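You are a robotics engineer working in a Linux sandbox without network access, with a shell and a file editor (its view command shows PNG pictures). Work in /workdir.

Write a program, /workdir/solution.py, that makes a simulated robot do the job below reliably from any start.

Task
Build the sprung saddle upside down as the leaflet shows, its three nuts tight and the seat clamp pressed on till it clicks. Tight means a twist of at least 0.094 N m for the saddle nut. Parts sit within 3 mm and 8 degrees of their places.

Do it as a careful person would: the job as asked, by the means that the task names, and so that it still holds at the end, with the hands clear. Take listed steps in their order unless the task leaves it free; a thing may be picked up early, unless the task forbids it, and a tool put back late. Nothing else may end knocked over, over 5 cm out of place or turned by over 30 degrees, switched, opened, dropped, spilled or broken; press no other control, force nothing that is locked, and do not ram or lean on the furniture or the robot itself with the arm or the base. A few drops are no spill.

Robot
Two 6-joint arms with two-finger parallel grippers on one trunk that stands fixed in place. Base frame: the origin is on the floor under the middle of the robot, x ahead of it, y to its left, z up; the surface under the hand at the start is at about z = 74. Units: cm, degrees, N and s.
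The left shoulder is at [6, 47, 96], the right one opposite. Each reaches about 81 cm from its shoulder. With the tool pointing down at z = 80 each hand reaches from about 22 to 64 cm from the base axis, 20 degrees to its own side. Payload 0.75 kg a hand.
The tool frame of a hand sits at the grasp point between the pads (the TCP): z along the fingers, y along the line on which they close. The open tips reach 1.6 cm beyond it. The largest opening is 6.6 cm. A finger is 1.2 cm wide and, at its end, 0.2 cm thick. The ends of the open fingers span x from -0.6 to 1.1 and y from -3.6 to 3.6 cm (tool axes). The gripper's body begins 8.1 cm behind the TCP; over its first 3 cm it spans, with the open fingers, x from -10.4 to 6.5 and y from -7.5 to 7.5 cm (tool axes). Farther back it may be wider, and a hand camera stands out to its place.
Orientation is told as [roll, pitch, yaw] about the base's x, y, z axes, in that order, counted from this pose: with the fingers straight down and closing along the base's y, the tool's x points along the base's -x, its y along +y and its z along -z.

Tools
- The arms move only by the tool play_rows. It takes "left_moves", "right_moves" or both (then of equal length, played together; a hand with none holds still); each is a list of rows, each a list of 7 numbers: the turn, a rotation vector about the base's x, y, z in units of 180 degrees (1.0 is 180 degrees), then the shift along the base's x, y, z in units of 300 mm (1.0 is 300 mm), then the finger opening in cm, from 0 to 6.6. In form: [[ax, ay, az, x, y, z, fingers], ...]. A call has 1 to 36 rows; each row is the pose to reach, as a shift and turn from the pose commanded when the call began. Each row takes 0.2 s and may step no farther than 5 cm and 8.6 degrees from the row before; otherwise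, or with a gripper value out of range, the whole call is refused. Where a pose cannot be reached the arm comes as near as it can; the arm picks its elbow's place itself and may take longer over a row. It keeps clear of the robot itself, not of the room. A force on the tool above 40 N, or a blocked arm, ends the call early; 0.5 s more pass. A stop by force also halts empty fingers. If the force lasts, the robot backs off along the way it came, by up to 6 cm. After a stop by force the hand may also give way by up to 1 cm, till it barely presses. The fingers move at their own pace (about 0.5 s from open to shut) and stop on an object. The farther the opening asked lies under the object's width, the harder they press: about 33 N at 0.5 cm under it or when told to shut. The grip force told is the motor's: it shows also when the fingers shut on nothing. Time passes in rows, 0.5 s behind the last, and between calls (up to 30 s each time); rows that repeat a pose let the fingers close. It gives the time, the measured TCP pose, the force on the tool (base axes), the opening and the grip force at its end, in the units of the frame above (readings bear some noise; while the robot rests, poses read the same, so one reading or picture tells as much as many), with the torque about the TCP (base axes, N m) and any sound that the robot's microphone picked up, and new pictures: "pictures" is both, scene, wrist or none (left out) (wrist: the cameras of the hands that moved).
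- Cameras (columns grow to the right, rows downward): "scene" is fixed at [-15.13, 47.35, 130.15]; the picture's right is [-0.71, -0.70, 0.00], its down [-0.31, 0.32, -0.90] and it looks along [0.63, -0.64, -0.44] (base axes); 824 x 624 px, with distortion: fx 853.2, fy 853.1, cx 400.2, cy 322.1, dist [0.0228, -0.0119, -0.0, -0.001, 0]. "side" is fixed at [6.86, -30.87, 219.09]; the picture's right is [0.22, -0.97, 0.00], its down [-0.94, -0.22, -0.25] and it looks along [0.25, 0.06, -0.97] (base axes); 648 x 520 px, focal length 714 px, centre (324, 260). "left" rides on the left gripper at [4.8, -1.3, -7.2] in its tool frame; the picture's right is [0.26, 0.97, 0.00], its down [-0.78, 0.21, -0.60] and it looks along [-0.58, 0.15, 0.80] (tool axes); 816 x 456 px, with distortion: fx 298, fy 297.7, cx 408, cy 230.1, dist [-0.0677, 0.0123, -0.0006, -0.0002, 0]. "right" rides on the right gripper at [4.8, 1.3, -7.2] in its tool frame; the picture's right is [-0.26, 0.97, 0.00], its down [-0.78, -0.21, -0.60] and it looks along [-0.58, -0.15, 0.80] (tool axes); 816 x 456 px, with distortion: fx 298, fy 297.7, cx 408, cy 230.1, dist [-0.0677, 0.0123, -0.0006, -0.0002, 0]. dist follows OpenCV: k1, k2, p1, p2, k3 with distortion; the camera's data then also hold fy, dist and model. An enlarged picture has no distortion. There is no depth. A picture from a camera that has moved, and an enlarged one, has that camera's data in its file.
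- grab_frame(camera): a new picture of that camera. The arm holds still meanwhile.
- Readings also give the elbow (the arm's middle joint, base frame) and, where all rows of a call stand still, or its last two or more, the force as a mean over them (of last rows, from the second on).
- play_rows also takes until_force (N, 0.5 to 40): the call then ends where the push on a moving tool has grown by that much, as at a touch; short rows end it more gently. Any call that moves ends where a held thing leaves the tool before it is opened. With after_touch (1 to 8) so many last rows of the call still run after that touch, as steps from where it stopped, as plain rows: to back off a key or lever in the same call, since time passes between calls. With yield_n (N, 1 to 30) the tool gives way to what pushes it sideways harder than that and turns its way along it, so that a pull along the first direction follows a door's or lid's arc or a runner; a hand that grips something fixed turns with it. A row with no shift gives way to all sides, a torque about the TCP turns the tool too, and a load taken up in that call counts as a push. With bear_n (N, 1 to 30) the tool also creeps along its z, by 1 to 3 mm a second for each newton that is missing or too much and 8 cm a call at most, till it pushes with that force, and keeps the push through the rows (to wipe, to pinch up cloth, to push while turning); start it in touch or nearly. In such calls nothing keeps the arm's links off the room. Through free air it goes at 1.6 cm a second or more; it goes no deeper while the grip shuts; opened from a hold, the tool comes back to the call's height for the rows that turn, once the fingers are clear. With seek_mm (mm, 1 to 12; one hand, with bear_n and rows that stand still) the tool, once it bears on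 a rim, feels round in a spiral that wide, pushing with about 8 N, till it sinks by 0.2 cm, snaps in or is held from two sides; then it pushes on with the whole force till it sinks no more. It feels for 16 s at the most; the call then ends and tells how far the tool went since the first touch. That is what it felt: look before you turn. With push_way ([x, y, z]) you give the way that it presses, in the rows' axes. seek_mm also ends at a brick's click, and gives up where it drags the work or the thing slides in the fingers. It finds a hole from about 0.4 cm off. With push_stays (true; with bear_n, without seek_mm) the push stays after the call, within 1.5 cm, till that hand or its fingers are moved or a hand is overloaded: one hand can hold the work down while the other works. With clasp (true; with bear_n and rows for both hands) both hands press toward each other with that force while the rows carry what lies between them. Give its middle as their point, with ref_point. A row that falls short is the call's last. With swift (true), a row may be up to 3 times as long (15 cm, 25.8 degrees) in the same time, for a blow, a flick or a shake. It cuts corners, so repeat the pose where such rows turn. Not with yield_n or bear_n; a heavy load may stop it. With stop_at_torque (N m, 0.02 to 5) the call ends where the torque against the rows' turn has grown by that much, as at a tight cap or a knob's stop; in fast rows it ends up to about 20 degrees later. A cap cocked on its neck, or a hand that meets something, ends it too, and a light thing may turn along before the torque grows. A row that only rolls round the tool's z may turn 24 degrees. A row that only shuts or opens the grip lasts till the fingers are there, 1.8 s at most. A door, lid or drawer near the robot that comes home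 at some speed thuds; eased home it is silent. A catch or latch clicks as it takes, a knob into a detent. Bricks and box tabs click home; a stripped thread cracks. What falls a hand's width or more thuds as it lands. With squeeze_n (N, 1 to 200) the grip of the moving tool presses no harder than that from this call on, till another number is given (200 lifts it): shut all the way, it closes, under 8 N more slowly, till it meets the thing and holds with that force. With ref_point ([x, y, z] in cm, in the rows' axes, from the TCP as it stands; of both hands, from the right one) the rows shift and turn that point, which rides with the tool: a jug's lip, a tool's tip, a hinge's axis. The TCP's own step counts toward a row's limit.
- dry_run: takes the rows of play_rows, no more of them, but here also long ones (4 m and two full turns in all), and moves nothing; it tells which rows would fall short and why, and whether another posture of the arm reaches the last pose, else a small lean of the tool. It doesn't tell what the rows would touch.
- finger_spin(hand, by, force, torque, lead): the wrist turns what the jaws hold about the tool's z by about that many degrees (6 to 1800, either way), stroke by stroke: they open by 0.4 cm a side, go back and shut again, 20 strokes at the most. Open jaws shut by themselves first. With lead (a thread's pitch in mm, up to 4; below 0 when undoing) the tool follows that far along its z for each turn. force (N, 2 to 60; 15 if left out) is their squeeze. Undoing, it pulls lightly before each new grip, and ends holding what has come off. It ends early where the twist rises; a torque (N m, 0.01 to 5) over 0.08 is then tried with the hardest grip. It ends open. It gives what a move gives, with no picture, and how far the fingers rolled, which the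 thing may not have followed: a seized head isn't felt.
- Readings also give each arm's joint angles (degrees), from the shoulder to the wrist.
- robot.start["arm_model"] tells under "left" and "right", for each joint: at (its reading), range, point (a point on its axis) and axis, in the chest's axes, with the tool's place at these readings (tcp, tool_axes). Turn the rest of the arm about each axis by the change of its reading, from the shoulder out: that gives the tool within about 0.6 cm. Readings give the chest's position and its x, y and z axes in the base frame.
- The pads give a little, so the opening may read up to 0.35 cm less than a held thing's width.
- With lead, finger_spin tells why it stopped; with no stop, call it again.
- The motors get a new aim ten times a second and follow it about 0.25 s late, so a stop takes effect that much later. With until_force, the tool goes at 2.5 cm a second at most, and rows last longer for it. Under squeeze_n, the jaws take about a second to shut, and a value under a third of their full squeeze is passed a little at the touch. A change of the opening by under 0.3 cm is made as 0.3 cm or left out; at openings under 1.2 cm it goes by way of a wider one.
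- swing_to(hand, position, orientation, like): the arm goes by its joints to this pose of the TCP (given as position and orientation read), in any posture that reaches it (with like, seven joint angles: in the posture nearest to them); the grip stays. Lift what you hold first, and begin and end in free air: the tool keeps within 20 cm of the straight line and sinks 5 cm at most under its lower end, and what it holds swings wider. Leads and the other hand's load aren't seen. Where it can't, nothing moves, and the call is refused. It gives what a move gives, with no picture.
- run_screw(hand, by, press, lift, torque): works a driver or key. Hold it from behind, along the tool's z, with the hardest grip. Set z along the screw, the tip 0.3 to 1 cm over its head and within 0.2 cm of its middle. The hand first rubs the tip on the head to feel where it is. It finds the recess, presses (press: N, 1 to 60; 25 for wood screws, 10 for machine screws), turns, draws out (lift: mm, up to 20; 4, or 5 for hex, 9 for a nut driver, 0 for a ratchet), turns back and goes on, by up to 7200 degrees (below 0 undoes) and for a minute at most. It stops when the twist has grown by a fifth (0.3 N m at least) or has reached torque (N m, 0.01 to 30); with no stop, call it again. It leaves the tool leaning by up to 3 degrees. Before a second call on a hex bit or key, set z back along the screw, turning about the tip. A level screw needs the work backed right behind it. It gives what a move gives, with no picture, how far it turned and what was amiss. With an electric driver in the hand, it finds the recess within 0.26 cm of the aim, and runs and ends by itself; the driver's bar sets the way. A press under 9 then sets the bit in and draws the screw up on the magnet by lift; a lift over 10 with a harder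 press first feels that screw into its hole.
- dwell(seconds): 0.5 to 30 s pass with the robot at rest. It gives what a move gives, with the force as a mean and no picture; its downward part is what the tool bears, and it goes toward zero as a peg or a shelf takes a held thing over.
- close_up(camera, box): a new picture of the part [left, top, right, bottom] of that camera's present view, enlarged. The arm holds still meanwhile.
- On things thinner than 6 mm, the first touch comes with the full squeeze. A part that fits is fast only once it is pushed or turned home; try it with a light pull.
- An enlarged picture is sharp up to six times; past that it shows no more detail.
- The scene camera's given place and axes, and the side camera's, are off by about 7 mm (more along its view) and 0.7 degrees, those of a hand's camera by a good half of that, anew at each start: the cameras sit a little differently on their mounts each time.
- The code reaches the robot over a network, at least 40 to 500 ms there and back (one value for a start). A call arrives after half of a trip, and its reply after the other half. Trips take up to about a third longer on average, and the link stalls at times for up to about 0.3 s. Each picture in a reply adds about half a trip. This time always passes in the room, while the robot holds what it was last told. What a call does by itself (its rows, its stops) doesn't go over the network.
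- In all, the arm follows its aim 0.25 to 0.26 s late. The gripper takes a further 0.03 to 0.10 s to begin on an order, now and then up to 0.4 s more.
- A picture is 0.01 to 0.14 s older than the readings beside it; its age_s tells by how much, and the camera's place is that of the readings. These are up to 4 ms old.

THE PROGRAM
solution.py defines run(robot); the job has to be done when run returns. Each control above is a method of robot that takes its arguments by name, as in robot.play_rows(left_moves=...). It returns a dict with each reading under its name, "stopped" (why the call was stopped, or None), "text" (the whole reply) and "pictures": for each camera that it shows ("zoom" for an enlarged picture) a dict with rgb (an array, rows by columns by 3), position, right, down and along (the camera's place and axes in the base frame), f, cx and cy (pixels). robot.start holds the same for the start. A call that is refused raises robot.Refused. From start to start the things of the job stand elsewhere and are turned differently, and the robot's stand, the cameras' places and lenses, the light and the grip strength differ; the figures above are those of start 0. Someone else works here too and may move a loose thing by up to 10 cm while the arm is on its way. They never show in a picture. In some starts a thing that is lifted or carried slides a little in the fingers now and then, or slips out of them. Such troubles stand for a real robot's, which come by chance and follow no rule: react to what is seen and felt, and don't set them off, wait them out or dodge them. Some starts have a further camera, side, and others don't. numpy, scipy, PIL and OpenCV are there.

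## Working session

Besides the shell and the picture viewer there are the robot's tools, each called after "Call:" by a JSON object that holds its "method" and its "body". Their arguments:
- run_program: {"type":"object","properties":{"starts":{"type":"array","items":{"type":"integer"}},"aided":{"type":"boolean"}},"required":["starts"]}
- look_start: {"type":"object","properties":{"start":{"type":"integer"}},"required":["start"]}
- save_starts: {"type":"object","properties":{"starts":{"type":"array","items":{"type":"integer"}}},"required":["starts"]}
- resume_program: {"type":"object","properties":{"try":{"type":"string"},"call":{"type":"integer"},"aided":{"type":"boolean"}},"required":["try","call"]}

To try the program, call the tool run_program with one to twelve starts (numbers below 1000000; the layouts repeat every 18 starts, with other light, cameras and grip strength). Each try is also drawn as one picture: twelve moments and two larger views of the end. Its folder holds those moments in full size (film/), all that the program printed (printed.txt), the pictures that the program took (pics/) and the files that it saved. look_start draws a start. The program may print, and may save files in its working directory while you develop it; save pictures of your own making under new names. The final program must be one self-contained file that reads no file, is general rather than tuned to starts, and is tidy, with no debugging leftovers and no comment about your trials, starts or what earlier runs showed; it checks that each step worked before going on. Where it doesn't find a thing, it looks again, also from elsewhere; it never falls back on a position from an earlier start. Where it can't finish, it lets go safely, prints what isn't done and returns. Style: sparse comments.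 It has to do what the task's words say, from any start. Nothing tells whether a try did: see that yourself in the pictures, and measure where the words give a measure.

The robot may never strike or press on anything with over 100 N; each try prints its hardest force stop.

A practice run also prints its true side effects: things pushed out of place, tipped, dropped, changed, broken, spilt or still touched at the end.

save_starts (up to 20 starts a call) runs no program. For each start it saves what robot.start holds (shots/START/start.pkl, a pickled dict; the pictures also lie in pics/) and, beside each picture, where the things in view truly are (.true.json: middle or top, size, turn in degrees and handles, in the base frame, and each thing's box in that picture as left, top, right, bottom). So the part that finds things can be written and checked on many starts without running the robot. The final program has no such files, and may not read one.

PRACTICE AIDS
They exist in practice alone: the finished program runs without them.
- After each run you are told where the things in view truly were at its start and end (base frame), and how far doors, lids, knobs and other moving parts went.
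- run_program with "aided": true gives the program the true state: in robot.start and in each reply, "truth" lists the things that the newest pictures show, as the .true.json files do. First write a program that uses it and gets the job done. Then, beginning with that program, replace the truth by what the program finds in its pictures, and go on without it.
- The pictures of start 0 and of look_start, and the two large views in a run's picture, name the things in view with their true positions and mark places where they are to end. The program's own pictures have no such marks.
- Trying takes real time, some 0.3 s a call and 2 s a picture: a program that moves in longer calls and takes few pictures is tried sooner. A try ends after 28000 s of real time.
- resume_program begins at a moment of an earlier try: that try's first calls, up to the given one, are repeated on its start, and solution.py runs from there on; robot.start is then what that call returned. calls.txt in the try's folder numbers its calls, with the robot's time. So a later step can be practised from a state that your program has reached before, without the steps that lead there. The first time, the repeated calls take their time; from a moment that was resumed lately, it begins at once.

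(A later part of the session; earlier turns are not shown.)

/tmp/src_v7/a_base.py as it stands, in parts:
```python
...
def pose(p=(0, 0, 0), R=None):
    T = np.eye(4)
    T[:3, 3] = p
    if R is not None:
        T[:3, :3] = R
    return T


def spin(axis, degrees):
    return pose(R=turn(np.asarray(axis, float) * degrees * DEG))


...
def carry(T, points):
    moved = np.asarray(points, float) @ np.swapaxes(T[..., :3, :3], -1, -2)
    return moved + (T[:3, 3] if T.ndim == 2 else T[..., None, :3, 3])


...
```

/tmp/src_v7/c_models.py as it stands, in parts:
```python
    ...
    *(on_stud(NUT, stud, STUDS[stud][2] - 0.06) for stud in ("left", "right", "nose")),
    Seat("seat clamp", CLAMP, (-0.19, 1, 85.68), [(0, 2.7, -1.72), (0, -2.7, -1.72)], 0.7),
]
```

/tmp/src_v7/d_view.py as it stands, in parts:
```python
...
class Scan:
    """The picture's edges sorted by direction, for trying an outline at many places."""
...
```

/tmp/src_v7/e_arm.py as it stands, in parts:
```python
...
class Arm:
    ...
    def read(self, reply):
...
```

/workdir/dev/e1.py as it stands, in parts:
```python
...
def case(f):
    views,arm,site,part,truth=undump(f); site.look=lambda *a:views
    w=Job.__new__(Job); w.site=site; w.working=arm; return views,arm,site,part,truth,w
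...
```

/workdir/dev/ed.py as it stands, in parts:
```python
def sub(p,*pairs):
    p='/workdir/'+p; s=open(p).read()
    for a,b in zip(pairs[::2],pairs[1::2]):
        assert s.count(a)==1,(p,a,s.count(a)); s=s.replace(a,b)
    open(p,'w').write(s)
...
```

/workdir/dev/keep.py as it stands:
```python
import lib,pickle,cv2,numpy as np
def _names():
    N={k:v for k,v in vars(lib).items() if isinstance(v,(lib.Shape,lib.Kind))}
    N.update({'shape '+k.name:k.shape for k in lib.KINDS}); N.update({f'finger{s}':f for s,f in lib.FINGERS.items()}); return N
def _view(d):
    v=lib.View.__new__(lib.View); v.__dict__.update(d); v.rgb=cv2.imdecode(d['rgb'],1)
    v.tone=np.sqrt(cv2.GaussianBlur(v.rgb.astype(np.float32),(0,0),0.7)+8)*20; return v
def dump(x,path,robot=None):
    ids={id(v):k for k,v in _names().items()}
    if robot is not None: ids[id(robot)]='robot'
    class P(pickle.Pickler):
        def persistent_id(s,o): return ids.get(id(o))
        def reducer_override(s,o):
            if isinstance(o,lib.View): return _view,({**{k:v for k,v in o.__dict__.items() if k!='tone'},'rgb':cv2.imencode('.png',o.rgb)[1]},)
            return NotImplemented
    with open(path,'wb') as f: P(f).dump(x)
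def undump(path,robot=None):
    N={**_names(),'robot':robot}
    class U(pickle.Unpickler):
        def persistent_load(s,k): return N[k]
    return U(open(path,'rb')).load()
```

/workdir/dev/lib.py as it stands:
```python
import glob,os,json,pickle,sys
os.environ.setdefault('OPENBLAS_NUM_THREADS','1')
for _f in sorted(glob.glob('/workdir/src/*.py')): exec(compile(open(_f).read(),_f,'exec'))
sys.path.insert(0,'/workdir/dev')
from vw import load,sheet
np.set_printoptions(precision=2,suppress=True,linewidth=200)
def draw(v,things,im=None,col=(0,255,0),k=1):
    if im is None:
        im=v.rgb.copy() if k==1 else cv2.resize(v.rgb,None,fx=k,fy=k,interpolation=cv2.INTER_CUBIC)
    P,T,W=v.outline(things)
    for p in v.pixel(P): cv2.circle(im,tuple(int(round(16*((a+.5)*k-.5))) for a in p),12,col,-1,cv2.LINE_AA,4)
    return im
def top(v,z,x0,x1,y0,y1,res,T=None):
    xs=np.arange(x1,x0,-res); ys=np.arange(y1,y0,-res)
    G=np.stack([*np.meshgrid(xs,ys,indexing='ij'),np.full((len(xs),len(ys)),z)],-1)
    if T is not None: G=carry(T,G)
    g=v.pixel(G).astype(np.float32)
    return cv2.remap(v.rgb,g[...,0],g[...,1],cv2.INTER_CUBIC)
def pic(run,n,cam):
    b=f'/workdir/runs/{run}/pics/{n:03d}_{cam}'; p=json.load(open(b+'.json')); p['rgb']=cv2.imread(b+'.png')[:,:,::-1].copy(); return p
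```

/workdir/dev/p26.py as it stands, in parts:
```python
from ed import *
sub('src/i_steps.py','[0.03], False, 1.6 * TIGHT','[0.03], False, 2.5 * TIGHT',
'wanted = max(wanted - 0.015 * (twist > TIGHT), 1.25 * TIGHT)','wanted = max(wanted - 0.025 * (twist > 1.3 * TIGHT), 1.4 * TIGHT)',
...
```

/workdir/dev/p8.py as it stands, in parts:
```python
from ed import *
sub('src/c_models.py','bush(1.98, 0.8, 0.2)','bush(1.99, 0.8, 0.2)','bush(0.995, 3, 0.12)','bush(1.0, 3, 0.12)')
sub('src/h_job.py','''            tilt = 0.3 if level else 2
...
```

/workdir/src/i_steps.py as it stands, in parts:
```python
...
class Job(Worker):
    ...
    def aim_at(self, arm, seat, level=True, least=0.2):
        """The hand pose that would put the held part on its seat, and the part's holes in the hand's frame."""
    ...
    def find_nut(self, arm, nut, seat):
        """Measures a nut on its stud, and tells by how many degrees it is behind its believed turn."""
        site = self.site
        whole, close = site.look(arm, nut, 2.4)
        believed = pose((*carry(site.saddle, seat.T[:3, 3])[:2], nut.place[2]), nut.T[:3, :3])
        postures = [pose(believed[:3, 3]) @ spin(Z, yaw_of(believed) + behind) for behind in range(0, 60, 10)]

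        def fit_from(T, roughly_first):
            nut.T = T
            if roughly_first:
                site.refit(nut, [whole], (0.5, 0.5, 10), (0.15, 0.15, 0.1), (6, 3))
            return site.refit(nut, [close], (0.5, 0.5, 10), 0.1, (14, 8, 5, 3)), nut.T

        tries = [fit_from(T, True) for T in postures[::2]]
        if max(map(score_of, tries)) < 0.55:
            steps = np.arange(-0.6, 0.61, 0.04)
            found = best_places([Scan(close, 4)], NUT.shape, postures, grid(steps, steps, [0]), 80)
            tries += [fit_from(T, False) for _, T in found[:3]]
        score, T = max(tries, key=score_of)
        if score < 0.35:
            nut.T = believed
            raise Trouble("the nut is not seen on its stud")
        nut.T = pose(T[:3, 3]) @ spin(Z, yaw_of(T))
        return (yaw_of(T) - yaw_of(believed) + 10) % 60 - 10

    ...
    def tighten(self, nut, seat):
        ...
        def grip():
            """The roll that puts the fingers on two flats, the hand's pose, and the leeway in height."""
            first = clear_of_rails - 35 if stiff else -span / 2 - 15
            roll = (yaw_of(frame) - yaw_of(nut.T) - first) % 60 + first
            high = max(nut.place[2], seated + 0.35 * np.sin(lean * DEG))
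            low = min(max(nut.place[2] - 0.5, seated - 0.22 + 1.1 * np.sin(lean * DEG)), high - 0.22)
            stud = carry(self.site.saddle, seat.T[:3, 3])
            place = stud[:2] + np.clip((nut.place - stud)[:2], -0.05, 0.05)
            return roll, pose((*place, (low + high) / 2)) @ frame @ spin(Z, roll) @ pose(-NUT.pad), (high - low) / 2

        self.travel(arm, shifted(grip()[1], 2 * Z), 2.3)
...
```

```bash
cd /workdir; python - <<'EOF'
import sys; sys.path.insert(0,'dev')
from ed import *
sub('src/i_steps.py','''            steps = np.arange(-0.6, 0.61, 0.04)
''','''            close.screens, steps = close.fingers, np.arange(-0.6, 0.61, 0.04)
''')
EOF
cd dev; python n3.py 034_ 2>&1 | tail -70 | cut -c1-170; grep -n "Scan(" ../src/*.py
```

```text
034_start543/cases/0558_find_nut.pkl nut on the left stud 0.83 behind 5.8 err [-0.    0.07  0.09] nut-stud [-0.22  0.17] stud err [ 0.21 -0.1 ] 0.17
034_start543/cases/0621_find_nut.pkl nut on the left stud 0.82 behind -0.7 err [-0.    0.07  0.06] nut-stud [-0.14  0.12] stud err [ 0.14 -0.05] 0.05
034_start543/cases/0659_find_nut.pkl nut on the left stud 0.79 behind -0.5 err [-0.   -0.    0.04] nut-stud [-0.13  0.09] stud err [ 0.13 -0.09] 0.05
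034_start543/cases/0916_find_nut.pkl nut on the left stud 0.75 behind -9.3 err [0.05 0.   0.01] nut-stud [-0.16  0.15] stud err [ 0.22 -0.15] 0.15
034_start543/cases/0926_find_nut.pkl nut on the left stud 0.81 behind 7.6 err [0.05 0.02 0.02] nut-stud [-0.17  0.17] stud err [ 0.22 -0.15] 0.14
034_start544/cases/0604_find_nut.pkl nut on the right stud 0.74 behind 0.2 err [-0.28 -0.15 -0.04] nut-stud [-0.01 -0.02] stud err [-0.27 -0.13] 0.05
034_start544/cases/0613_find_nut.pkl nut on the right stud 0.8 behind 0.4 err [-0.25 -0.06  0.02] nut-stud [-0.01 -0.02] stud err [-0.24 -0.04] 0.05
034_start544/cases/0623_find_nut.pkl nut on the right stud 0.83 behind 0.6 err [-0.25 -0.09  0.05] nut-stud [-0.03 -0.02] stud err [-0.22 -0.07] 0.05
034_start544/cases/0632_find_nut.pkl nut on the right stud 0.81 behind 0.5 err [-0.31 -0.1   0.04] nut-stud [-0.03 -0.04] stud err [-0.27 -0.06] 0.05
034_start544/cases/0642_find_nut.pkl nut on the right stud 0.86 behind 0.8 err [-0.28 -0.09  0.02] nut-stud [-0.02 -0.04] stud err [-0.25 -0.05] 0.04
034_start545/cases/0732_find_nut.pkl nut on the nose stud 0.62 behind 0.1 err [-0.14  0.01 -0.02] nut-stud [ 0.01 -0.23] stud err [-0.16  0.24] 0.16
034_start545/cases/0738_find_nut.pkl nut on the nose stud 0.65 behind 0.1 err [-0.12  0.02 -0.02] nut-stud [ 0.03 -0.22] stud err [-0.16  0.24] 0.05
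034_start548/cases/0682_find_nut.pkl nut on the left stud 0.75 behind -1.4 err [-0.08 -0.02 -0.05] nut-stud [-0.09 -0.09] stud err [0.01 0.07] 0.16
518 [0.55 0.59 0.62 0.65 0.76]
nut err [0.07 0.12 0.19 0.32] stud err [0.06 0.12 0.26 0.3 ] d [0.02 0.04 0.18 0.27]
../src/f_site.py:111:        self.spots, self.scans = grid(xs, ys, [0]), {view: Scan(view, 3) for view in views}
../src/f_site.py:208:            scores = Scan(view, 3).scores(self.nest[:1], shifts, 200, whole=False) - 0.03 * norm(shifts, axis=1)
../src/f_site.py:232:            found = best_places([Scan(views[0], 3)], SADDLE, postures, grid(steps, steps, [0]), 200)
../src/f_site.py:249:        found = best_places([Scan(view, 4)], SADDLE, [pose(middle) @ spin(Z, yaw) for yaw in range(-32, 33, 4)],
../src/f_site.py:279:        scans, found = [Scan(view, 5) for view in views], []
../src/h_job.py:160:            scan, steps = Scan(close, 6), np.arange(-1.5, 1.6, 0.1)
../src/h_job.py:210:            tries += [climb(T) for _, T in best_places([Scan(close, 5)], kind.shape, postures, slides, 80)[:3]]
../src/i_steps.py:165:            found = best_places([Scan(close, 4)], NUT.shape, postures, grid(steps, steps, [0]), 80)
```

```bash
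cd /workdir; python - <<'EOF'
import sys; sys.path.insert(0,'dev')
from ed import *
sub('src/i_steps.py','''            stud = carry(self.site.saddle, seat.T[:3, 3])
            place = stud[:2] + np.clip((nut.place - stud)[:2], -0.05, 0.05)
            return roll, pose((*place, (low + high) / 2)) @ frame @ spin(Z, roll) @ pose(-NUT.pad), (high - low) / 2
''','''            place = (*nut.place[:2], (low + high) / 2)
            return roll, pose(place) @ frame @ spin(Z, roll) @ pose(-NUT.pad), (high - low) / 2
''')
sub('src/h_job.py','''            scan, steps = Scan(close, 6), np.arange(-1.5, 1.6, 0.1)
''','''            close.screens = close.fingers if part.in_pan else close.screens
            scan, steps = Scan(close, 6), np.arange(-1.5, 1.6, 0.1)
''')
EOF
W=170 dev/lg.sh 034_start544 825 960; echo; W=170 dev/lg.sh 034_start556 860 970
```

```text
[827 1286s] grip 0.49 open 2.78 at [0.35 0.01 1.63] seat clamp [-6.02 11.77 78.15] yaw -30 tilt 88.6 err [-0.12 -0.13 0.05] yaw -120.0 tilt 91
[829 1290s] settled 2 [[-1.3, -0.9, -1.4]]
[830 1291s] settled 1 [[-0.9, -0.6, 0.7]]
[834 1294s] sight 0.66 sight seat clamp [-5.72 11.66 76.35] yaw 150 tilt 73.1 err [-0.12 -0.14 -0.05] yaw -120.0 tilt 73
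[836 1294s] pick right seat clamp [-5.72 11.66 76.35] yaw 150 tilt 73.1 err [-0.12 -0.14 -0.05] yaw -120.0 tilt 73 lean 48 q [74. 52. 76. -44. 73. 129.]
[839 1298s] sight 0.55 sight seat clamp [-5.74 11.7 76.36] yaw 150 tilt 73.0 err [-0.14 -0.1 -0.04] yaw -120.0 tilt 73
[841 1302s] settled 2 [[-0.5, -0.8, 0.0]]
[845 1308s] settled 4 [[-0.1, 0.4, 0.4]]
[850 1312s] grip 0.61 open 2.82 at [0.39 0.01 1.27] seat clamp [-5.86 11.65 79.17] yaw -30 tilt 72.1 err [-0.16 -0.05 -0.03] yaw -120.0 tilt 73
[854 1317s] grip 0.72 open 2.82 at [0.31 -0.02 1.35] seat clamp [-0.59 0.98 87.96] yaw 0 tilt 1.2 err [-0.09 -0.12 -0.04] yaw -90.0 tilt 1
[854 1317s] aim thread [0.11 2.28] [4.0, 2.4, -0.2]
[857 1322s] settled 3 [[-0.3, 0.0, 1.4], [-0.3, 0.0, 1.3]]
[859 1322s] grip 0.73 open 2.82 at [0.31 -0.03 1.35] seat clamp [-0.74 0.89 87.31] yaw 0 tilt 0.2 err [-0.04 -0.11 -0.09] yaw -90.0 tilt 0
[859 1322s] aim thread [0.09 1.6] [2.9, 2.2, -0.9]
[863 1328s] settled 4 [[0.0, -0.2, -0.3], [0.1, -0.2, -0.4]]
[864 1332s] wriggled 0.1 [-1.3 0.4 3.]
[866 1332s] grip 0.73 open 2.82 at [0.33 -0.03 1.34] seat clamp [-0.9 0.92 86.31] yaw 0 tilt 3.4 err [0. -0.08 -0.09] yaw -90.0 tilt 4
[866 1332s] aim thread [0.36 0.61] [-3.7, -3.1, 0.7]
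[866 1332s] >> the seat clamp did not go on
[866 1332s] recover
[870 1335s] grip 0.75 open 2.82 at [0.33 -0.03 1.34] seat clamp [-1.07 0.87 88.15] yaw 0 tilt 3.4 err [-0.07 -0.03 -0.05] yaw -90.0 tilt 4
[874 1337s] grip 0.78 open 2.82 at [0.32 -0.03 1.34] seat clamp [-0.62 0.9 88.15] yaw 1 tilt 0.1 err [-0.02 -0.1 -0.05] yaw -90.0 tilt 0
[874 1337s] aim thread [0.05 2.43] [6.4, 3.6, -1.2]
[875 1339s] settled 1 [[-0.4, -0.6, -0.8], [-0.3, -0.6, -0.6]]
[877 1339s] grip 0.79 open 2.82 at [0.33 -0.03 1.34] seat clamp [-0.77 0.87 87.17] yaw 0 tilt 0.4 err [-0.07 -0.03 -0.03] yaw -90.0 tilt 1
[877 1339s] aim thread [0.16 1.46] [-3.3, -2.2, -2.5]
[878 1341s] settled 1 [[0.4, -0.1, -0.3], [0.5, -0.1, -0.2]]
[879 1346s] wriggled 0.1 [0.8 0.2 2.6]
[881 1346s] grip 0.67 open 2.82 at [0.31 -0.03 1.31] seat clamp [-0.65 0.94 86.32] yaw -1 tilt 1.2 err [0.05 -0.06 -0.08] yaw -90.0 tilt 3
[881 1346s] aim thread [0.09 0.58] [3.4, 1.6, 3.3]
[882 1351s] wriggled 0.18 [-0.7 0.4 4.8]
[884 1351s] grip 0.65 open 2.82 at [0.31 -0.03 1.31] seat clamp [-0.81 0.98 86.32] yaw 0 tilt 0.1 err [-0.01 -0.02 -0.08] yaw -89.0 tilt 2
[884 1351s] aim thread [0.2 0.61] [-2.1, -0.1, 2.1]
[885 1356s] wriggled 0.1 [2.9 0.2 5.2]
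[887 1356s] grip 0.55 open 2.82 at [0.44 -0. 1.22] seat clamp [-0.63 0.99 86.3] yaw 1 tilt 9.3 err [-0.03 -0.01 -0.] yaw -89.0 tilt 9
[887 1356s] aim thread [0.33 0.61] [7.7, 3.0, 9.0]
[887 1356s] >> the seat clamp did not go on
[887 1356s] recover
[891 1360s] grip 0.54 open 2.82 at [0.43 -0.01 1.23] seat clamp [-0.72 0.94 88.23] yaw 1 tilt 9.2 err [-0.02 -0.06 0.03] yaw -89.0 tilt 9
[895 1363s] grip 0.58 open 2.82 at [0.44 -0. 1.23] seat clamp [-0.64 0.95 88.04] yaw 0 tilt 0.2 err [-0.04 -0.05 0.04] yaw -90.0 tilt 1
[895 1363s] aim thread [0.05 2.33] [1.2, 1.2, -2.1]
[898 1369s] settled 3 [[-0.1, -0.7, -0.2], [-0.1, -0.7, -0.1]]
[900 1369s] grip 0.56 open 2.82 at [0.35 -0.02 1.3] seat clamp [-0.61 0.87 87.1] yaw -0 tilt 2.6 err [-0.01 -0.03 -0.1] yaw -90.0 tilt 0
[900 1369s] aim thread [0.14 1.39] [1.5, 0.9, -1.9]
[902 1373s] settled 2 [[0.4, 0.4, -0.1], [0.3, 0.4, -0.4]]
[903 1378s] wriggled 0.1 [0.4 0.2 2.6]
[905 1378s] grip 0.58 open 2.82 at [0.44 -0.01 1.23] seat clamp [-0.78 0.97 86.36] yaw 0 tilt 4.8 err [-0.08 -0.03 -0.04] yaw -90.0 tilt 5
[905 1378s] aim thread [0.31 0.65] [-0.7, -1.3, 4.0]
[906 1384s] wriggled 0.18 [-0. 0.6 5.6]
[908 1384s] grip 0.64 open 2.82 at [0.44 -0.01 1.24] seat clamp [-0.76 0.99 86.35] yaw 0 tilt 4.2 err [-0.06 -0.01 -0.05] yaw -90.0 tilt 5
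[908 1384s] aim thread [0.32 0.64] [-1.8, -1.3, 2.9]
[909 1389s] wriggled 0.1 [0.5 0.5 6.9]
[911 1389s] grip 0.63 open 2.82 at [0.46 -0.01 1.23] seat clamp [-0.69 0.97 86.33] yaw 1 tilt 4.9 err [-0.09 -0.03 -0.07] yaw -89.0 tilt 5
[911 1389s] aim thread [0.27 0.64] [-4.3, -3.3, 1.8]
[911 1389s] >> the seat clamp did not go on
[911 1389s] recover
[913 1392s] set_down right None
[917 1397s] grip 0.57 open 2.82 at [0.47 -0.01 1.23] seat clamp [-12.05 11.74 79.11] yaw 90 tilt 0.5 err [-0.15 -0.16 0.01] yaw 0.0 tilt 1
[918 1400s] settled 1 [[0.0, -0.0, -2.6]]
[919 1401s] settled 1 [[-0.1, -0.7, -0.1]]
[923 1404s] sight 0.6 sight seat clamp [-12.09 11.91 76.61] yaw 90 tilt 0.2 err [-0.09 -0.09 0.01] yaw 0.0 tilt 0
[925 1404s] pick right seat clamp [-12.09 11.91 76.61] yaw 90 tilt 0.2 err [-0.09 -0.09 0.01] yaw 0.0 tilt 0 lean 0 q [63. 36. 91. 3. 51. -26.]
[928 1406s] sight 0.59 sight seat clamp [-12.09 11.92 76.62] yaw 90 tilt 0.2 err [-0.09 -0.08 0.02] yaw 0.0 tilt 0
[929 1409s] settled 1 [[-0.3, -0.4, 0.2]]
[931 1412s] settled 2 [[0.4, -0.2, 0.4]]
[936 1416s] grip 0.54 open 2.82 at [0.3 -0.01 1.24] seat clamp [-12.18 11.92 79.47] yaw 90 tilt 0.3 err [-0.08 -0.08 -0.03] yaw 0.0 tilt 0
[940 1422s] grip 0.62 open 2.82 at [0.27 -0.02 1.27] seat clamp [-0.8 0.94 87.93] yaw 1 tilt 1.5 err [0. -0.06 -0.07] yaw -90.0 tilt 0
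[940 1422s] aim thread [0.26 2.24] [0.7, 1.5, -1.2]
[942 1425s] settled 2 [[0.8, 0.6, -0.9], [1.0, 0.6, -1.4]]
[944 1425s] grip 0.62 open 2.82 at [0.27 -0.02 1.26] seat clamp [-0.61 0.99 87.1] yaw -0 tilt 0.5 err [-0.01 -0.11 -0.1] yaw -90.0 tilt 1
[944 1425s] aim thread [0.03 1.4] [-1.6, -0.8, -2.3]
[945 1427s] settled 1 [[0.0, -0.3, -0.1], [-0.0, -0.3, -0.0]]
[946 1432s] wriggled 0.1 [1.9 0.8 2.5]
[948 1432s] grip 0.59 open 2.82 at [0.31 -0.02 1.22] seat clamp [-0.66 1.04 86.3] yaw -0 tilt 5.7 err [-0.06 -0.06 -0.] yaw -90.0 tilt 6
[948 1432s] aim thread [0.22 0.62] [5.2, 3.3, 7.6]
[949 1437s] wriggled 0.18 [0.8 0.6 5.2]
[951 1437s] grip 0.55 open 2.82 at [0.32 -0.01 1.21] seat clamp [-0.65 1. 86.35] yaw -0 tilt 2.4 err [-0.05 -0.1 -0.05] yaw -90.0 tilt 3
[951 1437s] aim thread [0.11 0.65] [-2.1, -1.5, 3.0]
[952 1443s] wriggled 0.1 [1.4 1. 4.4]
[954 1443s] grip 0.56 open 2.82 at [0.3 -0.02 1.22] seat clamp [-0.57 1.06 86.02] yaw 0 tilt 0.9 err [-0.07 -0.04 -0.08] yaw -90.0 tilt 0
[954 1443s] aim thread [0.06 0.33] [1.7, 0.2, 0.8]
[956 1443s] grip 0.55 open 2.82 at [0.3 -0.02 1.22] seat clamp [-0.58 1.05 85.99] yaw 0 tilt 1.0 err [0.02 -0.05 -0.01] yaw -90.0 tilt 0
[956 1443s] aim snap [0.05 0.3] [1.7, 0.2, 0.8]
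[957 1448s] press 18 [3.6, 2.8, 17.1] None [-0.46 1.05 87.65]
[958 1450s] press 22 [-1.0, -0.8, 18.0] None [-0.46 1.04 87.64]
[959 1451s] press 26 [0.0, -0.3, 19.2] None [-0.46 1.02 87.59]
[960 1453s] press 30 [2.8, 2.6, 21.8] None [-0.48 1.04 87.43]

[860 1349s] settled 1 [[-1.7, -1.1, -0.5]]
[864 1353s] sight 0.58 sight seat clamp [-12.33 -10.09 76.62] yaw -30 tilt 0.1 err [-0.03 0.01 0.02] yaw -119.0 tilt 0
[866 1353s] pick right seat clamp [-12.33 -10.09 76.62] yaw -30 tilt 0.1 err [-0.03 0.01 0.02] yaw -119.0 tilt 0 lean 0 q [34. 11. 139. -0. 33. 62.]
[869 1356s] sight 0.59 sight seat clamp [-12.31 -10.05 76.61] yaw -29 tilt 0.1 err [-0.01 0.05 0.01] yaw -119.0 tilt 0
[870 1359s] settled 1 [[-1.5, -1.2, -2.2]]
[873 1363s] settled 3 [[0.1, 0.3, -0.7]]
[878 1368s] grip 0.65 open 2.83 at [0.29 -0.01 1.1] seat clamp [-12.47 -10.11 79.53] yaw -29 tilt 0.4 err [0.03 -0.01 -0.07] yaw -119.0 tilt 0
[882 1371s] grip 0.65 open 2.83 at [0.28 -0.03 1.13] seat clamp [-0.59 0.8 87.97] yaw -0 tilt 1.4 err [0.01 -0. -0.03] yaw -90.0 tilt 0
[882 1371s] aim thread [0.27 2.29] [-0.2, -1.3, -2.0]
[884 1375s] settled 2 [[-1.1, -0.6, -1.3], [-1.1, -0.6, -1.2]]
[886 1375s] grip 0.67 open 2.83 at [0.28 -0.03 1.12] seat clamp [-0.62 0.84 87.] yaw 0 tilt 0.2 err [-0.02 -0.06 -0.1] yaw -90.0 tilt 1
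[886 1375s] aim thread [0.23 1.31] [1.5, 2.0, -1.4]
[889 1380s] settled 3 [[-0.1, -0.4, 1.1], [-0.1, -0.4, 1.2]]
[890 1385s] wriggled 0.1 [1.5 0.4 4.1]
[892 1385s] grip 0.67 open 2.83 at [0.28 -0.02 1.1] seat clamp [-0.47 0.95 86.36] yaw 0 tilt 4.4 err [0.03 -0.05 -0.04] yaw -90.0 tilt 3
[892 1385s] aim thread [0.21 0.67] [2.2, 1.6, 6.5]
[893 1390s] wriggled 0.18 [0.7 0.5 5.7]
[895 1390s] grip 0.62 open 2.83 at [0.3 -0.02 1.07] seat clamp [-0.59 0.96 86.32] yaw 1 tilt 6.6 err [0.01 -0.04 -0.08] yaw -90.0 tilt 5
[895 1390s] aim thread [0.39 0.65] [-1.5, -0.8, 2.3]
[895 1390s] >> the seat clamp did not go on
[895 1390s] recover
[899 1393s] grip 0.62 open 2.83 at [0.3 -0.02 1.07] seat clamp [-0.7 0.91 88.11] yaw 1 tilt 6.6 err [0. 0.01 0.01] yaw -89.0 tilt 5
[903 1396s] grip 0.62 open 2.83 at [0.3 -0.02 1.07] seat clamp [-0.43 0.83 88.03] yaw -0 tilt 0.2 err [-0.03 0.03 -0.07] yaw -90.0 tilt 1
[903 1396s] aim thread [0.14 2.35] [1.2, 2.4, -1.0]
[905 1399s] settled 2 [[-1.0, 0.3, -1.3], [-0.8, 0.3, -1.1]]
[907 1399s] grip 0.61 open 2.83 at [0.3 -0.02 1.07] seat clamp [-0.66 0.98 87.02] yaw 0 tilt 0.2 err [0.04 -0.02 -0.08] yaw -90.0 tilt 1
[907 1399s] aim thread [0.23 1.35] [1.4, 1.3, -1.5]
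[909 1403s] settled 2 [[-0.2, -0.1, 0.4], [-0.1, -0.1, 0.6]]
[910 1408s] wriggled 0.1 [1.4 0.2 4.3]
[912 1408s] grip 0.6 open 2.83 at [0.33 -0.01 1.02] seat clamp [-0.51 0.95 86.35] yaw -0 tilt 3.3 err [-0.01 -0.05 -0.05] yaw -90.0 tilt 4
[912 1408s] aim thread [0.17 0.7] [-0.4, -0.8, 4.8]
[913 1413s] wriggled 0.18 [1.5 0.4 6.4]
[915 1413s] grip 0.62 open 2.83 at [0.32 -0.01 1.01] seat clamp [-0.47 0.95 86.32] yaw 1 tilt 4.7 err [0.03 0.05 -0.08] yaw -89.0 tilt 5
[915 1413s] aim thread [0.21 0.68] [0.3, -0.9, 4.8]
[916 1419s] wriggled 0.1 [1.7 0.8 7.4]
[918 1419s] grip 0.54 open 2.83 at [0.31 -0.01 1.02] seat clamp [-0.42 0.99 86.2] yaw 1 tilt 4.1 err [-0.02 -0.01 0.] yaw -89.0 tilt 4
[918 1419s] aim thread [0.16 0.59] [-3.1, -2.4, 4.1]
[918 1419s] >> the seat clamp did not go on
[918 1419s] recover
[922 1423s] grip 0.55 open 2.83 at [0.31 -0.01 1.02] seat clamp [-0.57 0.92 88.1] yaw 0 tilt 4.0 err [0.03 0.02 -0.] yaw -89.0 tilt 4
[926 1426s] grip 0.56 open 2.83 at [0.29 -0.02 1.04] seat clamp [-0.5 0.98 88.02] yaw 0 tilt 1.5 err [0. -0.02 -0.08] yaw -90.0 tilt 0
[926 1426s] aim thread [0.15 2.39] [2.1, 1.5, -1.0]
[928 1430s] settled 2 [[-0.1, -0.1, -0.4], [-0.1, -0.1, -0.5]]
[930 1430s] grip 0.58 open 2.83 at [0.3 -0.02 1.03] seat clamp [-0.54 0.94 87.01] yaw 0 tilt 0.2 err [-0.04 -0.06 -0.09] yaw -90.0 tilt 1
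[930 1430s] aim thread [0.1 1.37] [2.1, 3.1, -0.2]
[932 1434s] settled 2 [[0.3, 0.2, 0.1], [0.3, 0.2, 0.0]]
[933 1439s] wriggled 0.1 [1.2 0.3 4.8]
[935 1439s] grip 0.53 open 2.81 at [0.3 -0.01 1.02] seat clamp [-0.46 0.97 86.3] yaw 1 tilt 3.2 err [-0.06 -0.03 -0.] yaw -89.0 tilt 3
[935 1439s] aim thread [0.17 0.67] [1.0, 0.5, -0.6]
[936 1446s] wriggled 0.18 [1.6 0.7 2.]
[938 1446s] grip 0.54 open 2.81 at [0.3 -0.01 1.02] seat clamp [-0.41 0.99 85.84] yaw 0 tilt 0.4 err [-0.01 -0.01 -0.06] yaw -89.0 tilt 1
[938 1446s] aim thread [0.05 0.19] [1.1, 3.4, 4.9]
[940 1446s] grip 0.54 open 2.81 at [0.3 -0.01 1.03] seat clamp [-0.41 0.99 85.84] yaw 0 tilt 0.3 err [-0.01 -0.01 -0.06] yaw -89.0 tilt 1
[940 1446s] aim snap [0.05 0.19] [1.1, 3.4, 4.9]
[941 1450s] press 18 [1.4, 1.5, 17.9] None [-0.6 1. 87.59]
[942 1452s] press 22 [0.4, 1.1, 19.7] None [-0.6 0.99 87.58]
[943 1454s] press 26 [3.2, 2.6, 19.6] snap [-0.61 0.96 87.51]
[948 1458s] seat 0.59 off 0.09 seat clamp [-0.39 0.93 85.69] yaw 2 tilt 0.8 err [0.01 0.03 -0.01] yaw -89.0 tilt 0 saddle [-0.21 -0.08] 0.17
[948 1458s] >> done: seat clamp
[948 1458s] recover
[952 1466s] END cpu 92
```

```bash
cd /workdir/dev; cat > c3.py <<'EOF'
from e1 import *
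seat=SEATS[-1]
for d in sorted(glob.glob('/workdir/runs/034_*')+glob.glob('/workdir/runs/029_*')):
    L=open(d+'/log.txt').read().split('\n')
    k=[i for i,l in enumerate(L) if 'CHECKPOINT 11' in l]
    if not k: continue
    ns=[int(l[1:].split()[0]) for l in L[k[0]:] if ' aim ' in l]
    print(d[14:])
    for n in ns:
        f=f'{d}/cases/{n:04d}_feel_grip.pkl'
        views,arm,site,part,truth,w=case(f)
        hand,holes=w.aim_at(arm,seat,least=-1)
        off=carry(arm.hand(),holes)-carry(hand,holes)
        frame=next(p for p in site.parts if p.kind is FRAME)
        fo=(inv(site.saddle)@frame.T@inv(FRAME_SEAT.T))
        if off[:,2].max()<1.2:
            c=[t for t in truth if t['name']=='seat clamp'][0]; fr=[t for t in truth if t['name']=='rail frame']
            R=part.T[:3,:3]
            print('  ',n,'x',off[:,0].round(2),'y',off[:,1].mean().round(2),'over',off[:,2].round(2),'pitch',round(np.degrees(np.arctan2(R[0,2],R[2,2])),1),'frame-saddle',(carry(fo,seat.T[:3,3])-seat.T[:3,3]).round(2),'true rel',fr and (np.array(c['centre'])-fr[0]['centre']).round(2),'STUCK' if .5<off[:,2].max()<.8 else '')
EOF
python c3.py
```

```text
029_start369
   825 x [-0.03 -0.05] y -0.0 over [0.13 0.14] pitch 0.1 frame-saddle [-0.    0.05 -0.  ] true rel [0.6 0.  2.7] 
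   827 x [-0.03 -0.05] y -0.0 over [0.14 0.15] pitch 0.1 frame-saddle [-0.01  0.05  0.  ] true rel [0.6 0.  2.7] 
029_start370
   771 x [-0.2  -0.18] y -0.02 over [0.59 0.73] pitch 2.7 frame-saddle [0.02 0.02 0.01] true rel [0.5 0.  3.2] STUCK
   774 x [-0.07 -0.11] y -0.03 over [0.57 0.58] pitch 2.3 frame-saddle [0.01 0.03 0.01] true rel [0.5 0.  3.2] STUCK
   777 x [-0.17 -0.09] y -0.01 over [0.57 0.55] pitch 4.0 frame-saddle [0.02 0.02 0.01] true rel [0.5 0.  3.1] STUCK
   792 x [-0.15 -0.13] y 0.0 over [0.59 0.59] pitch 5.8 frame-saddle [0.02 0.02 0.02] true rel [0.7 0.1 3.1] STUCK
   795 x [0.04 0.02] y 0.02 over [0.1  0.09] pitch -0.0 frame-saddle [0.01 0.03 0.02] true rel [0.6 0.1 2.7] 
   797 x [0.03 0.02] y 0.03 over [0.1  0.07] pitch 0.3 frame-saddle [0.   0.03 0.02] true rel [0.6 0.1 2.7] 
029_start372
   775 x [-0.14 -0.13] y 0.01 over [0.6  0.61] pitch 5.8 frame-saddle [-0.01  0.05  0.01] true rel [0.7 0.  3.2] STUCK
   778 x [0.05 0.06] y 0.03 over [0.14 0.16] pitch -0.4 frame-saddle [-0.03  0.05  0.01] true rel [0.7 0.  2.7] 
   780 x [0.05 0.06] y 0.03 over [0.14 0.17] pitch -0.3 frame-saddle [-0.03  0.05  0.01] true rel [0.6 0.  2.7] 
029_start373
   959 x [-0.01 -0.03] y 0.01 over [0.1  0.11] pitch 0.9 frame-saddle [0.02 0.02 0.02] true rel [0.6 0.1 2.7] 
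   961 x [0.02 0.  ] y 0.0 over [0.11 0.12] pitch 0.9 frame-saddle [0.02 0.03 0.01] true rel [0.6 0.1 2.7] 
029_start374
   968 x [-0.   -0.01] y -0.05 over [0.1  0.11] pitch 0.5 frame-saddle [0.   0.02 0.01] true rel [ 0.6 -0.1  2.7] 
   970 x [-0.01 -0.01] y -0.05 over [0.12 0.13] pitch 0.5 frame-saddle [-0.    0.02  0.01] true rel [ 0.6 -0.1  2.7] 
029_start375
   785 x [0.06 0.07] y 0.04 over [0.42 0.38] pitch 0.9 frame-saddle [0.02 0.04 0.01] true rel [0.7 0.  3. ] 
   788 x [0.05 0.08] y 0.0 over [0.11 0.1 ] pitch 0.8 frame-saddle [0.01 0.04 0.  ] true rel [0.7 0.  2.7] 
   790 x [0.05 0.07] y 0.01 over [0.12 0.1 ] pitch 0.8 frame-saddle [0.01 0.04 0.  ] true rel [0.7 0.  2.7] 
029_start376
   838 x [-0.18 -0.15] y 0.01 over [0.67 0.68] pitch 4.2 frame-saddle [-0.01  0.01  0.02] true rel [0.5 0.  3.2] STUCK
   841 x [0.05 0.06] y 0.01 over [0.19 0.18] pitch -0.1 frame-saddle [-0.01  0.01  0.02] true rel [0.6 0.  2.7] 
   843 x [0.04 0.06] y 0.02 over [0.21 0.2 ] pitch -0.1 frame-saddle [-0.01  0.01  0.02] true rel [0.6 0.  2.7] 
029_start377
   957 x [-0.02 -0.03] y -0.04 over [0.15 0.16] pitch 0.3 frame-saddle [-0.    0.01  0.02] true rel [ 0.6 -0.1  2.7] 
   959 x [-0.02 -0.03] y -0.04 over [0.16 0.17] pitch 0.5 frame-saddle [-0.01  0.    0.02] true rel [ 0.6 -0.1  2.7] 
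034_start540
   882 x [-0.03 -0.07] y -0.05 over [0.21 0.23] pitch -0.1 frame-saddle [-0.02  0.01  0.01] true rel [0.6 0.  2.8] 
   884 x [-0.02 -0.06] y -0.05 over [0.24 0.24] pitch -0.1 frame-saddle [-0.03  0.01  0.  ] true rel [0.6 0.  2.8] 
034_start541
   785 x [-0.15 -0.13] y 0.0 over [0.69 0.69] pitch 2.1 frame-saddle [-0.07  0.02  0.01] true rel [0.5 0.  3.2] STUCK
   788 x [-0.03 -0.05] y 0.02 over [0.44 0.43] pitch 1.0 frame-saddle [-0.07  0.02  0.01] true rel [0.5 0.  3. ] 
   791 x [ 0.01 -0.01] y -0.04 over [0.17 0.2 ] pitch -0.3 frame-saddle [-0.06  0.02  0.01] true rel [0.5 0.  2.7] 
   793 x [ 0.   -0.02] y -0.04 over [0.18 0.2 ] pitch -0.3 frame-saddle [-0.06  0.02  0.  ] true rel [0.5 0.  2.7] 
034_start542
   1025 x [0.02 0.02] y 0.01 over [0.15 0.19] pitch -0.2 frame-saddle [ 0.02 -0.02  0.01] true rel [0.6 0.1 2.7] 
   1027 x [0.02 0.02] y 0.03 over [0.17 0.19] pitch -0.2 frame-saddle [ 0.03 -0.02  0.01] true rel [0.6 0.1 2.7] 
034_start543
   1408 x [-0.02 -0.05] y -0.02 over [0.14 0.17] pitch -0.0 frame-saddle [-0.01  0.01 -0.  ] true rel [0.6 0.  2.7] 
   1410 x [-0.01 -0.05] y -0.03 over [0.15 0.18] pitch -0.1 frame-saddle [-0.01  0.01  0.  ] true rel [0.6 0.  2.7] 
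034_start544
   866 x [-0.36 -0.34] y -0.0 over [0.61 0.59] pitch 3.4 frame-saddle [-0.01  0.02  0.02] true rel [0.3 0.  3.2] STUCK
   881 x [-0.02 -0.09] y -0.01 over [0.58 0.58] pitch 1.2 frame-saddle [0.01 0.02 0.04] true rel [0.5 0.  3.2] STUCK
   884 x [-0.2  -0.17] y -0.0 over [0.61 0.58] pitch 0.0 frame-saddle [0.01 0.02 0.02] true rel [0.4 0.  3.2] STUCK
   887 x [-0.33 -0.26] y 0.01 over [0.61 0.6 ] pitch 9.3 frame-saddle [0.01 0.03 0.02] true rel [0.6 0.  3.1] STUCK
   905 x [-0.31 -0.29] y -0.01 over [0.63 0.65] pitch 4.7 frame-saddle [-0.    0.03  0.03] true rel [0.5 0.  3.2] STUCK
   908 x [-0.32 -0.28] y -0.0 over [0.64 0.62] pitch 4.2 frame-saddle [-0.01  0.02  0.03] true rel [0.5 0.  3.2] STUCK
   911 x [-0.27 -0.19] y -0.01 over [0.64 0.59] pitch 4.9 frame-saddle [-0.02  0.02  0.03] true rel [0.6 0.  3.2] STUCK
   948 x [-0.2  -0.22] y 0.01 over [0.57 0.62] pitch 5.7 frame-saddle [-0.03  0.02  0.01] true rel [0.6 0.1 3.1] STUCK
   951 x [-0.11 -0.11] y -0.01 over [0.65 0.64] pitch 2.4 frame-saddle [-0.04  0.02  0.01] true rel [0.6 0.  3.2] STUCK
   954 x [0.02 0.04] y 0.04 over [0.33 0.3 ] pitch 0.9 frame-saddle [-0.04  0.02  0.01] true rel [0.7 0.  2.9] 
   956 x [0.   0.03] y 0.04 over [0.3  0.28] pitch 1.0 frame-saddle [-0.04  0.02  0.  ] true rel [0.6 0.  2.8] 
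034_start545
   890 x [-0.05 -0.04] y -0.02 over [0.21 0.24] pitch 0.1 frame-saddle [-0.02  0.03  0.01] true rel [0.5 0.  2.8] 
   892 x [-0.02 -0.02] y -0.03 over [0.22 0.26] pitch 0.1 frame-saddle [-0.03  0.03  0.  ] true rel [0.5 0.  2.8] 
034_start546
   763 x [-0.   -0.01] y -0.05 over [0.16 0.17] pitch -0.0 frame-saddle [-0.02 -0.01  0.03] true rel [0.5 0.  2.7] 
   765 x [0.02 0.  ] y -0.05 over [0.17 0.19] pitch -0.0 frame-saddle [-0.02 -0.01  0.03] true rel [0.6 0.  2.8] 
034_start547
   1028 x [-0.01 -0.02] y 0.0 over [0.13 0.14] pitch 0.7 frame-saddle [-0.03  0.03  0.01] true rel [0.6 0.  2.7] 
   1030 x [0.02 0.01] y 0.02 over [0.17 0.17] pitch 0.7 frame-saddle [-0.03  0.03  0.01] true rel [0.6 0.  2.7] 
034_start548
   1165 x [-0.  0.] y 0.02 over [0.14 0.13] pitch 0.8 frame-saddle [-0.07  0.03  0.02] true rel [0.7 0.  2.7] 
   1167 x [0.02 0.02] y 0.01 over [0.15 0.16] pitch 0.8 frame-saddle [-0.07  0.03  0.01] true rel [0.7 0.  2.7] 
034_start551
   1228 x [-0.05 -0.05] y -0.1 over [0.45 0.45] pitch 0.9 frame-saddle [0.   0.03 0.01] true rel [ 0.6 -0.1  3. ] 
   1231 x [0.01 0.01] y -0.02 over [0.28 0.28] pitch -0.1 frame-saddle [-0.    0.04  0.01] true rel [0.5 0.  2.8] 
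   1233 x [0.02 0.02] y -0.01 over [0.31 0.29] pitch -0.2 frame-saddle [-0.    0.04  0.01] true rel [0.6 0.  2.8] 
034_start553
   967 x [0.03 0.04] y 0.01 over [0.11 0.1 ] pitch 0.8 frame-saddle [-0.04 -0.02  0.01] true rel [0.6 0.  2.7] 
   969 x [0.03 0.05] y 0.01 over [0.12 0.1 ] pitch 0.8 frame-saddle [-0.05 -0.01  0.  ] true rel [0.6 0.  2.7] 
034_start556
   892 x [-0.21 -0.17] y 0.01 over [0.67 0.65] pitch 4.3 frame-saddle [-0.05  0.04  0.01] true rel [0.5 0.1 3.2] STUCK
   895 x [-0.39 -0.3 ] y 0.02 over [0.63 0.65] pitch 6.5 frame-saddle [-0.07  0.03  0.  ] true rel [0.4 0.1 3.2] STUCK
   912 x [-0.17 -0.17] y -0.0 over [0.67 0.7 ] pitch 3.3 frame-saddle [-0.06  0.04 -0.02] true rel [0.5 0.1 3.2] STUCK
   915 x [-0.21 -0.14] y 0.0 over [0.68 0.65] pitch 4.7 frame-saddle [-0.06  0.04 -0.03] true rel [0.5 0.  3.2] STUCK
   918 x [-0.15 -0.09] y 0.06 over [0.59 0.5 ] pitch 4.0 frame-saddle [-0.04  0.03 -0.04] true rel [0.6 0.  3. ] STUCK
   935 x [-0.17 -0.11] y 0.02 over [0.67 0.64] pitch 3.2 frame-saddle [-0.03  0.02 -0.05] true rel [0.6 0.  3.1] STUCK
   938 x [0.02 0.05] y 0.02 over [0.19 0.18] pitch -0.4 frame-saddle [-0.04  0.02 -0.05] true rel [0.6 0.  2.7] 
   940 x [0.01 0.05] y 0.02 over [0.19 0.18] pitch -0.3 frame-saddle [-0.04  0.02 -0.04] true rel [0.6 0.  2.7] 
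```

```bash
cd /workdir; python - <<'EOF'
import sys; sys.path.insert(0,'dev')
from ed import *
sub('src/c_models.py','(-0.19, 1, 85.68)','(-0.13, 1, 85.68)')
EOF
W=190 dev/lg.sh 034_start548 420 540; echo; W=170 dev/lg.sh 034_start542 270 330
```

```text
[422 735s] sight 0.49 sight washer [-3.52 23.56 75.81] yaw 83 tilt 0.0 err [-0.02 0.06 0.01] yaw -90.0 tilt 0
[423 740s] settled 1 [[1.0, 1.3, 2.2]]
[428 748s] settled 5 [[0.6, -0.1, -0.3]]
[433 754s] grip 0.5 open 1.89 at [0.57 0. 1.21] washer [-3.39 23.65 79.53] yaw 54 tilt 2.2 err [0.01 0.05 0.03] yaw -90.0 tilt 3
[437 760s] grip 0.59 open 1.89 at [0.58 0. 1.2] washer [7.25 -5.12 89.04] yaw 44 tilt 0.9 err [0.05 0.08 0.04] yaw -99.0 tilt 1
[437 760s] aim thread [0.26 4.14] [0.2, 0.3, -0.2]
[440 768s] settled 3 [[-0.9, 1.0, 0.3]]
[442 768s] grip 0.61 open 1.89 at [0.57 -0.01 1.24] washer [7.02 -4.88 86.99] yaw 45 tilt 0.4 err [0.02 0.02 -0.01] yaw -99.0 tilt 0
[442 768s] aim thread [0.1 2.09] [-1.5, -0.3, -1.5]
[447 777s] settled 5 [[-0.4, 0.1, 0.8]]
[448 782s] wriggled 0.1 [0.1 0.9 0.3]
[450 782s] grip 0.74 open 1.89 at [0.56 -0.01 1.24] washer [7.12 -4.9 85.8] yaw 45 tilt 0.2 err [0.02 0.1 -0.] yaw -100.0 tilt 0
[450 782s] aim thread [0.1 0.9] [2.9, 1.2, -0.7]
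[453 785s] grip 0.75 open 1.89 at [0.56 -0.01 1.24] washer [7.1 -4.93 85.64] yaw 45 tilt 0.4 err [0. 0.07 0.04] yaw -100.0 tilt 0
[453 785s] aim lower [0.06 0.74] [-0.3, 0.9, -1.3]
[457 790s] seat 0.9 off 0.02 washer [7.12 -4.93 84.88] yaw -0 tilt 0.3 err [0.02 0.07 -0.02] yaw -100.0 tilt 0 saddle [-0.09 -0.13] -0.14
[457 790s] >> done: washer on the right stud
[458 792s] CHECKPOINT 7 washer on the left stud cpu 79
[460 792s] pick right washer [-3.55 29.02 75.8] yaw 0 tilt 0.0 err [-0.05 0.02 0.] yaw -90.0 tilt 0 lean 45 q [60. 63. 51. -27. 21. 36.]
[463 798s] sight 0.58 sight washer [-2.37 30.78 76.47] yaw 90 tilt 39.7 err [1.13 1.78 0.67] yaw -90.0 tilt 0
[463 798s] >> the washer lies otherwise than it seemed
[463 798s] recover
[469 810s] pick left washer [-2.37 30.78 76.47] yaw 90 tilt 39.7 err [1.13 1.78 0.67] yaw -90.0 tilt 0 lean 15 q [-33. 42. 83. -17. 48. -114.]
[472 816s] sight 0.29 sight washer [-2.37 30.78 76.47] yaw 90 tilt 39.7 err [1.13 1.78 0.67] yaw -90.0 tilt 0
[472 816s] >> the washer is not where it was
[472 816s] recover
[475 822s] survey ['left'] [-15.37 17.78] [10.63 43.78] 99 4
[483 839s] find_parts cpu 1.2 missing [] leaflet (array([31.19, 8.42]), 7)
[483 839s] found washer [-3.53 29.02 75.8] yaw 0 tilt 0.0 err [-0.03 0.02 0.] yaw -90.0 tilt 0
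[483 839s] doubtful 0
[486 847s] pick right washer [-3.53 29.02 75.8] yaw 0 tilt 0.0 err [-0.03 0.02 0.] yaw -90.0 tilt 0 lean 45 q [60. 64. 51. -27. 22. 37.]
[489 854s] sight 0.57 sight washer [-2.34 30.8 76.48] yaw 90 tilt 40.2 err [1.16 1.8 0.68] yaw -90.0 tilt 0
[489 854s] >> the washer lies otherwise than it seemed
[489 854s] recover
[495 867s] pick left washer [-2.34 30.8 76.48] yaw 90 tilt 40.2 err [1.16 1.8 0.68] yaw -90.0 tilt 0 lean 15 q [-33. 42. 83. -18. 48. -114.]
[498 872s] sight 0.3 sight washer [-2.34 30.8 76.48] yaw 90 tilt 40.2 err [1.16 1.8 0.68] yaw -90.0 tilt 0
[498 872s] >> the washer is not where it was
[498 872s] recover
[501 878s] survey ['left'] [-15.34 17.8] [10.66 43.8] 99 4
[509 895s] find_parts cpu 1.1 missing [] leaflet (array([31.19, 8.42]), 7)
[509 895s] found washer [-3.51 29.02 75.8] yaw 0 tilt 0.0 err [-0.01 0.02 0.] yaw -90.0 tilt 0
[509 895s] doubtful 0
[512 903s] pick right washer [-3.51 29.02 75.8] yaw 0 tilt 0.0 err [-0.01 0.02 0.] yaw -90.0 tilt 0 lean 45 q [60. 64. 51. -27. 22. 37.]
[515 910s] sight 0.54 sight washer [-3.49 29.06 75.8] yaw -18 tilt 0.1 err [0.01 0.06 0.] yaw -90.0 tilt 0
[516 914s] settled 1 [[-0.9, 0.8, -0.5]]
[517 916s] settled 1 [[-0.0, -0.5, -0.3]]
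[522 921s] grip 0.59 open 1.89 at [0.48 -0.01 1.4] washer [-3.51 29.08 79.12] yaw 42 tilt 3.3 err [-0.01 0.08 0.02] yaw -90.0 tilt 3
[526 927s] grip 0.75 open 1.89 at [0.48 -0.01 1.42] washer [7.39 6.48 88.73] yaw -1 tilt 0.7 err [0.09 -0.02 0.03] yaw -132.0 tilt 0
[526 927s] aim thread [0.3 3.83] [2.6, 1.9, 0.1]
[527 930s] settled 1 [[-0.3, 0.4, 0.6]]
[529 930s] grip 0.76 open 1.89 at [0.47 -0.02 1.43] washer [7.16 6.63 87.07] yaw -0 tilt 0.2 err [0.06 0.03 -0.03] yaw -132.0 tilt 1
[529 930s] aim thread [0.04 2.17] [-3.4, -3.4, -1.0]
[531 934s] settled 2 [[0.3, 0.3, 0.6]]
[532 940s] wriggled 0.1 [-0.1 -0.4 -2.]
[534 940s] grip 0.82 open 1.89 at [0.47 -0.01 1.42] washer [7.14 6.56 85.59] yaw -1 tilt 0.8 err [0.04 -0.04 -0.01] yaw -132.0 tilt 0
[534 940s] aim thread [0.09 0.69] [-2.1, -1.0, -1.2]
[538 945s] seat 0.71 off 0.06 washer [7.13 6.56 84.88] yaw -0 tilt 0.2 err [0.13 -0.04 -0.02] yaw -132.0 tilt 0 saddle [-0.13 -0.17] -0.1
[538 945s] >> done: washer on the left stud
[539 947s] CHECKPOINT 8 nut on the left stud cpu 89

[270 398s] grip 0.71 open 1.88 at [0.37 -0. 1.25] spacer [-9.09 1.2 80.36] yaw 45 tilt 0.1 err [0.01 -0. 0.06] yaw 7.0 tilt 0
[270 398s] aim lower [0.05 0.36] [2.9, 0.7, 0.4]
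[274 402s] seat 0.88 off 0.05 spacer [-9.09 1.19 80.05] yaw 0 tilt 0.1 err [0.01 -0.01 0.05] yaw 8.0 tilt 0 saddle [-0.26 0.17] 0.03
[274 402s] >> done: spacer on the nose stud
[275 404s] CHECKPOINT 5 rail frame cpu 51
[277 404s] pick right rail frame [4.79 -28.62 75.] yaw 100 tilt 6.6 err [-0.01 -0.02 0.1] yaw 10.0 tilt 7 lean 7 q [15. 35. 97. -6. 49. -79.]
[280 408s] sight 0.76 sight rail frame [4.79 -28.61 74.95] yaw 100 tilt 6.2 err [-0.01 -0.01 0.05] yaw 10.0 tilt 7
[282 412s] settled 2 [[-0.0, 0.5, 0.2]]
[288 420s] settled 6 [[-0.6, 0.2, 0.5]]
[293 425s] grip 0.75 open 5.11 at [3.02 -0.01 1.56] rail frame [4.63 -28.41 77.38] yaw 100 tilt 3.0 err [0.03 -0.01 0.08] yaw 10.0 tilt 3
[297 431s] grip 0.68 open 5.11 at [2.96 -0.02 1.86] rail frame [-1.09 1.18 86.39] yaw 0 tilt 5.3 err [0.01 -0.02 0.09] yaw -90.0 tilt 5
[297 431s] aim thread [0.18 3.91] [4.4, 3.8, -1.9]
[303 440s] settled 6 [[0.6, 0.9, 1.4], [0.8, 0.9, 1.0], [0.8, 0.7, 0.7]]
[305 440s] grip 0.65 open 5.11 at [2.9 -0.02 2.06] rail frame [-0.95 1.3 85.72] yaw 0 tilt 3.8 err [-0.05 -0. 0.02] yaw -90.0 tilt 3
[305 440s] aim thread [0.29 2.97] [8.0, 5.4, -0.5]
[305 440s] >> the right arm cannot reach
[305 440s] recover
[309 443s] grip 0.68 open 5.11 at [2.89 -0.02 2.08] rail frame [-0.91 1.26 86.95] yaw 0 tilt 4.4 err [-0.01 0.06 0.05] yaw -90.0 tilt 4
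[309 443s] set_down right None
[313 448s] grip 0.77 open 5.11 at [2.72 -0.03 2.47] rail frame [-3.82 -11.91 77.67] yaw -30 tilt 2.5 err [-0.02 -0.01 0.07] yaw -120.0 tilt 3
[314 450s] settled 1 [[-0.8, -0.9, 0.5]]
[315 452s] settled 1 [[0.3, 0.5, 0.4]]
[319 455s] sight 0.79 sight rail frame [-4.07 -11.93 75.56] yaw -30 tilt 9.8 err [0.03 -0.03 0.16] yaw -120.0 tilt 10
[321 455s] pick right rail frame [-4.07 -11.93 75.56] yaw -30 tilt 9.8 err [0.03 -0.03 0.16] yaw -120.0 tilt 10 lean 5 q [33. 30. 106. -4. 43. 68.]
[324 459s] sight 0.75 sight rail frame [-4.12 -11.92 75.51] yaw -30 tilt 9.7 err [-0.02 -0.02 0.11] yaw -120.0 tilt 10
[325 461s] settled 1 [[-0.5, 1.0, -0.0]]
[327 464s] settled 2 [[-0.2, -0.4, -0.9]]
```

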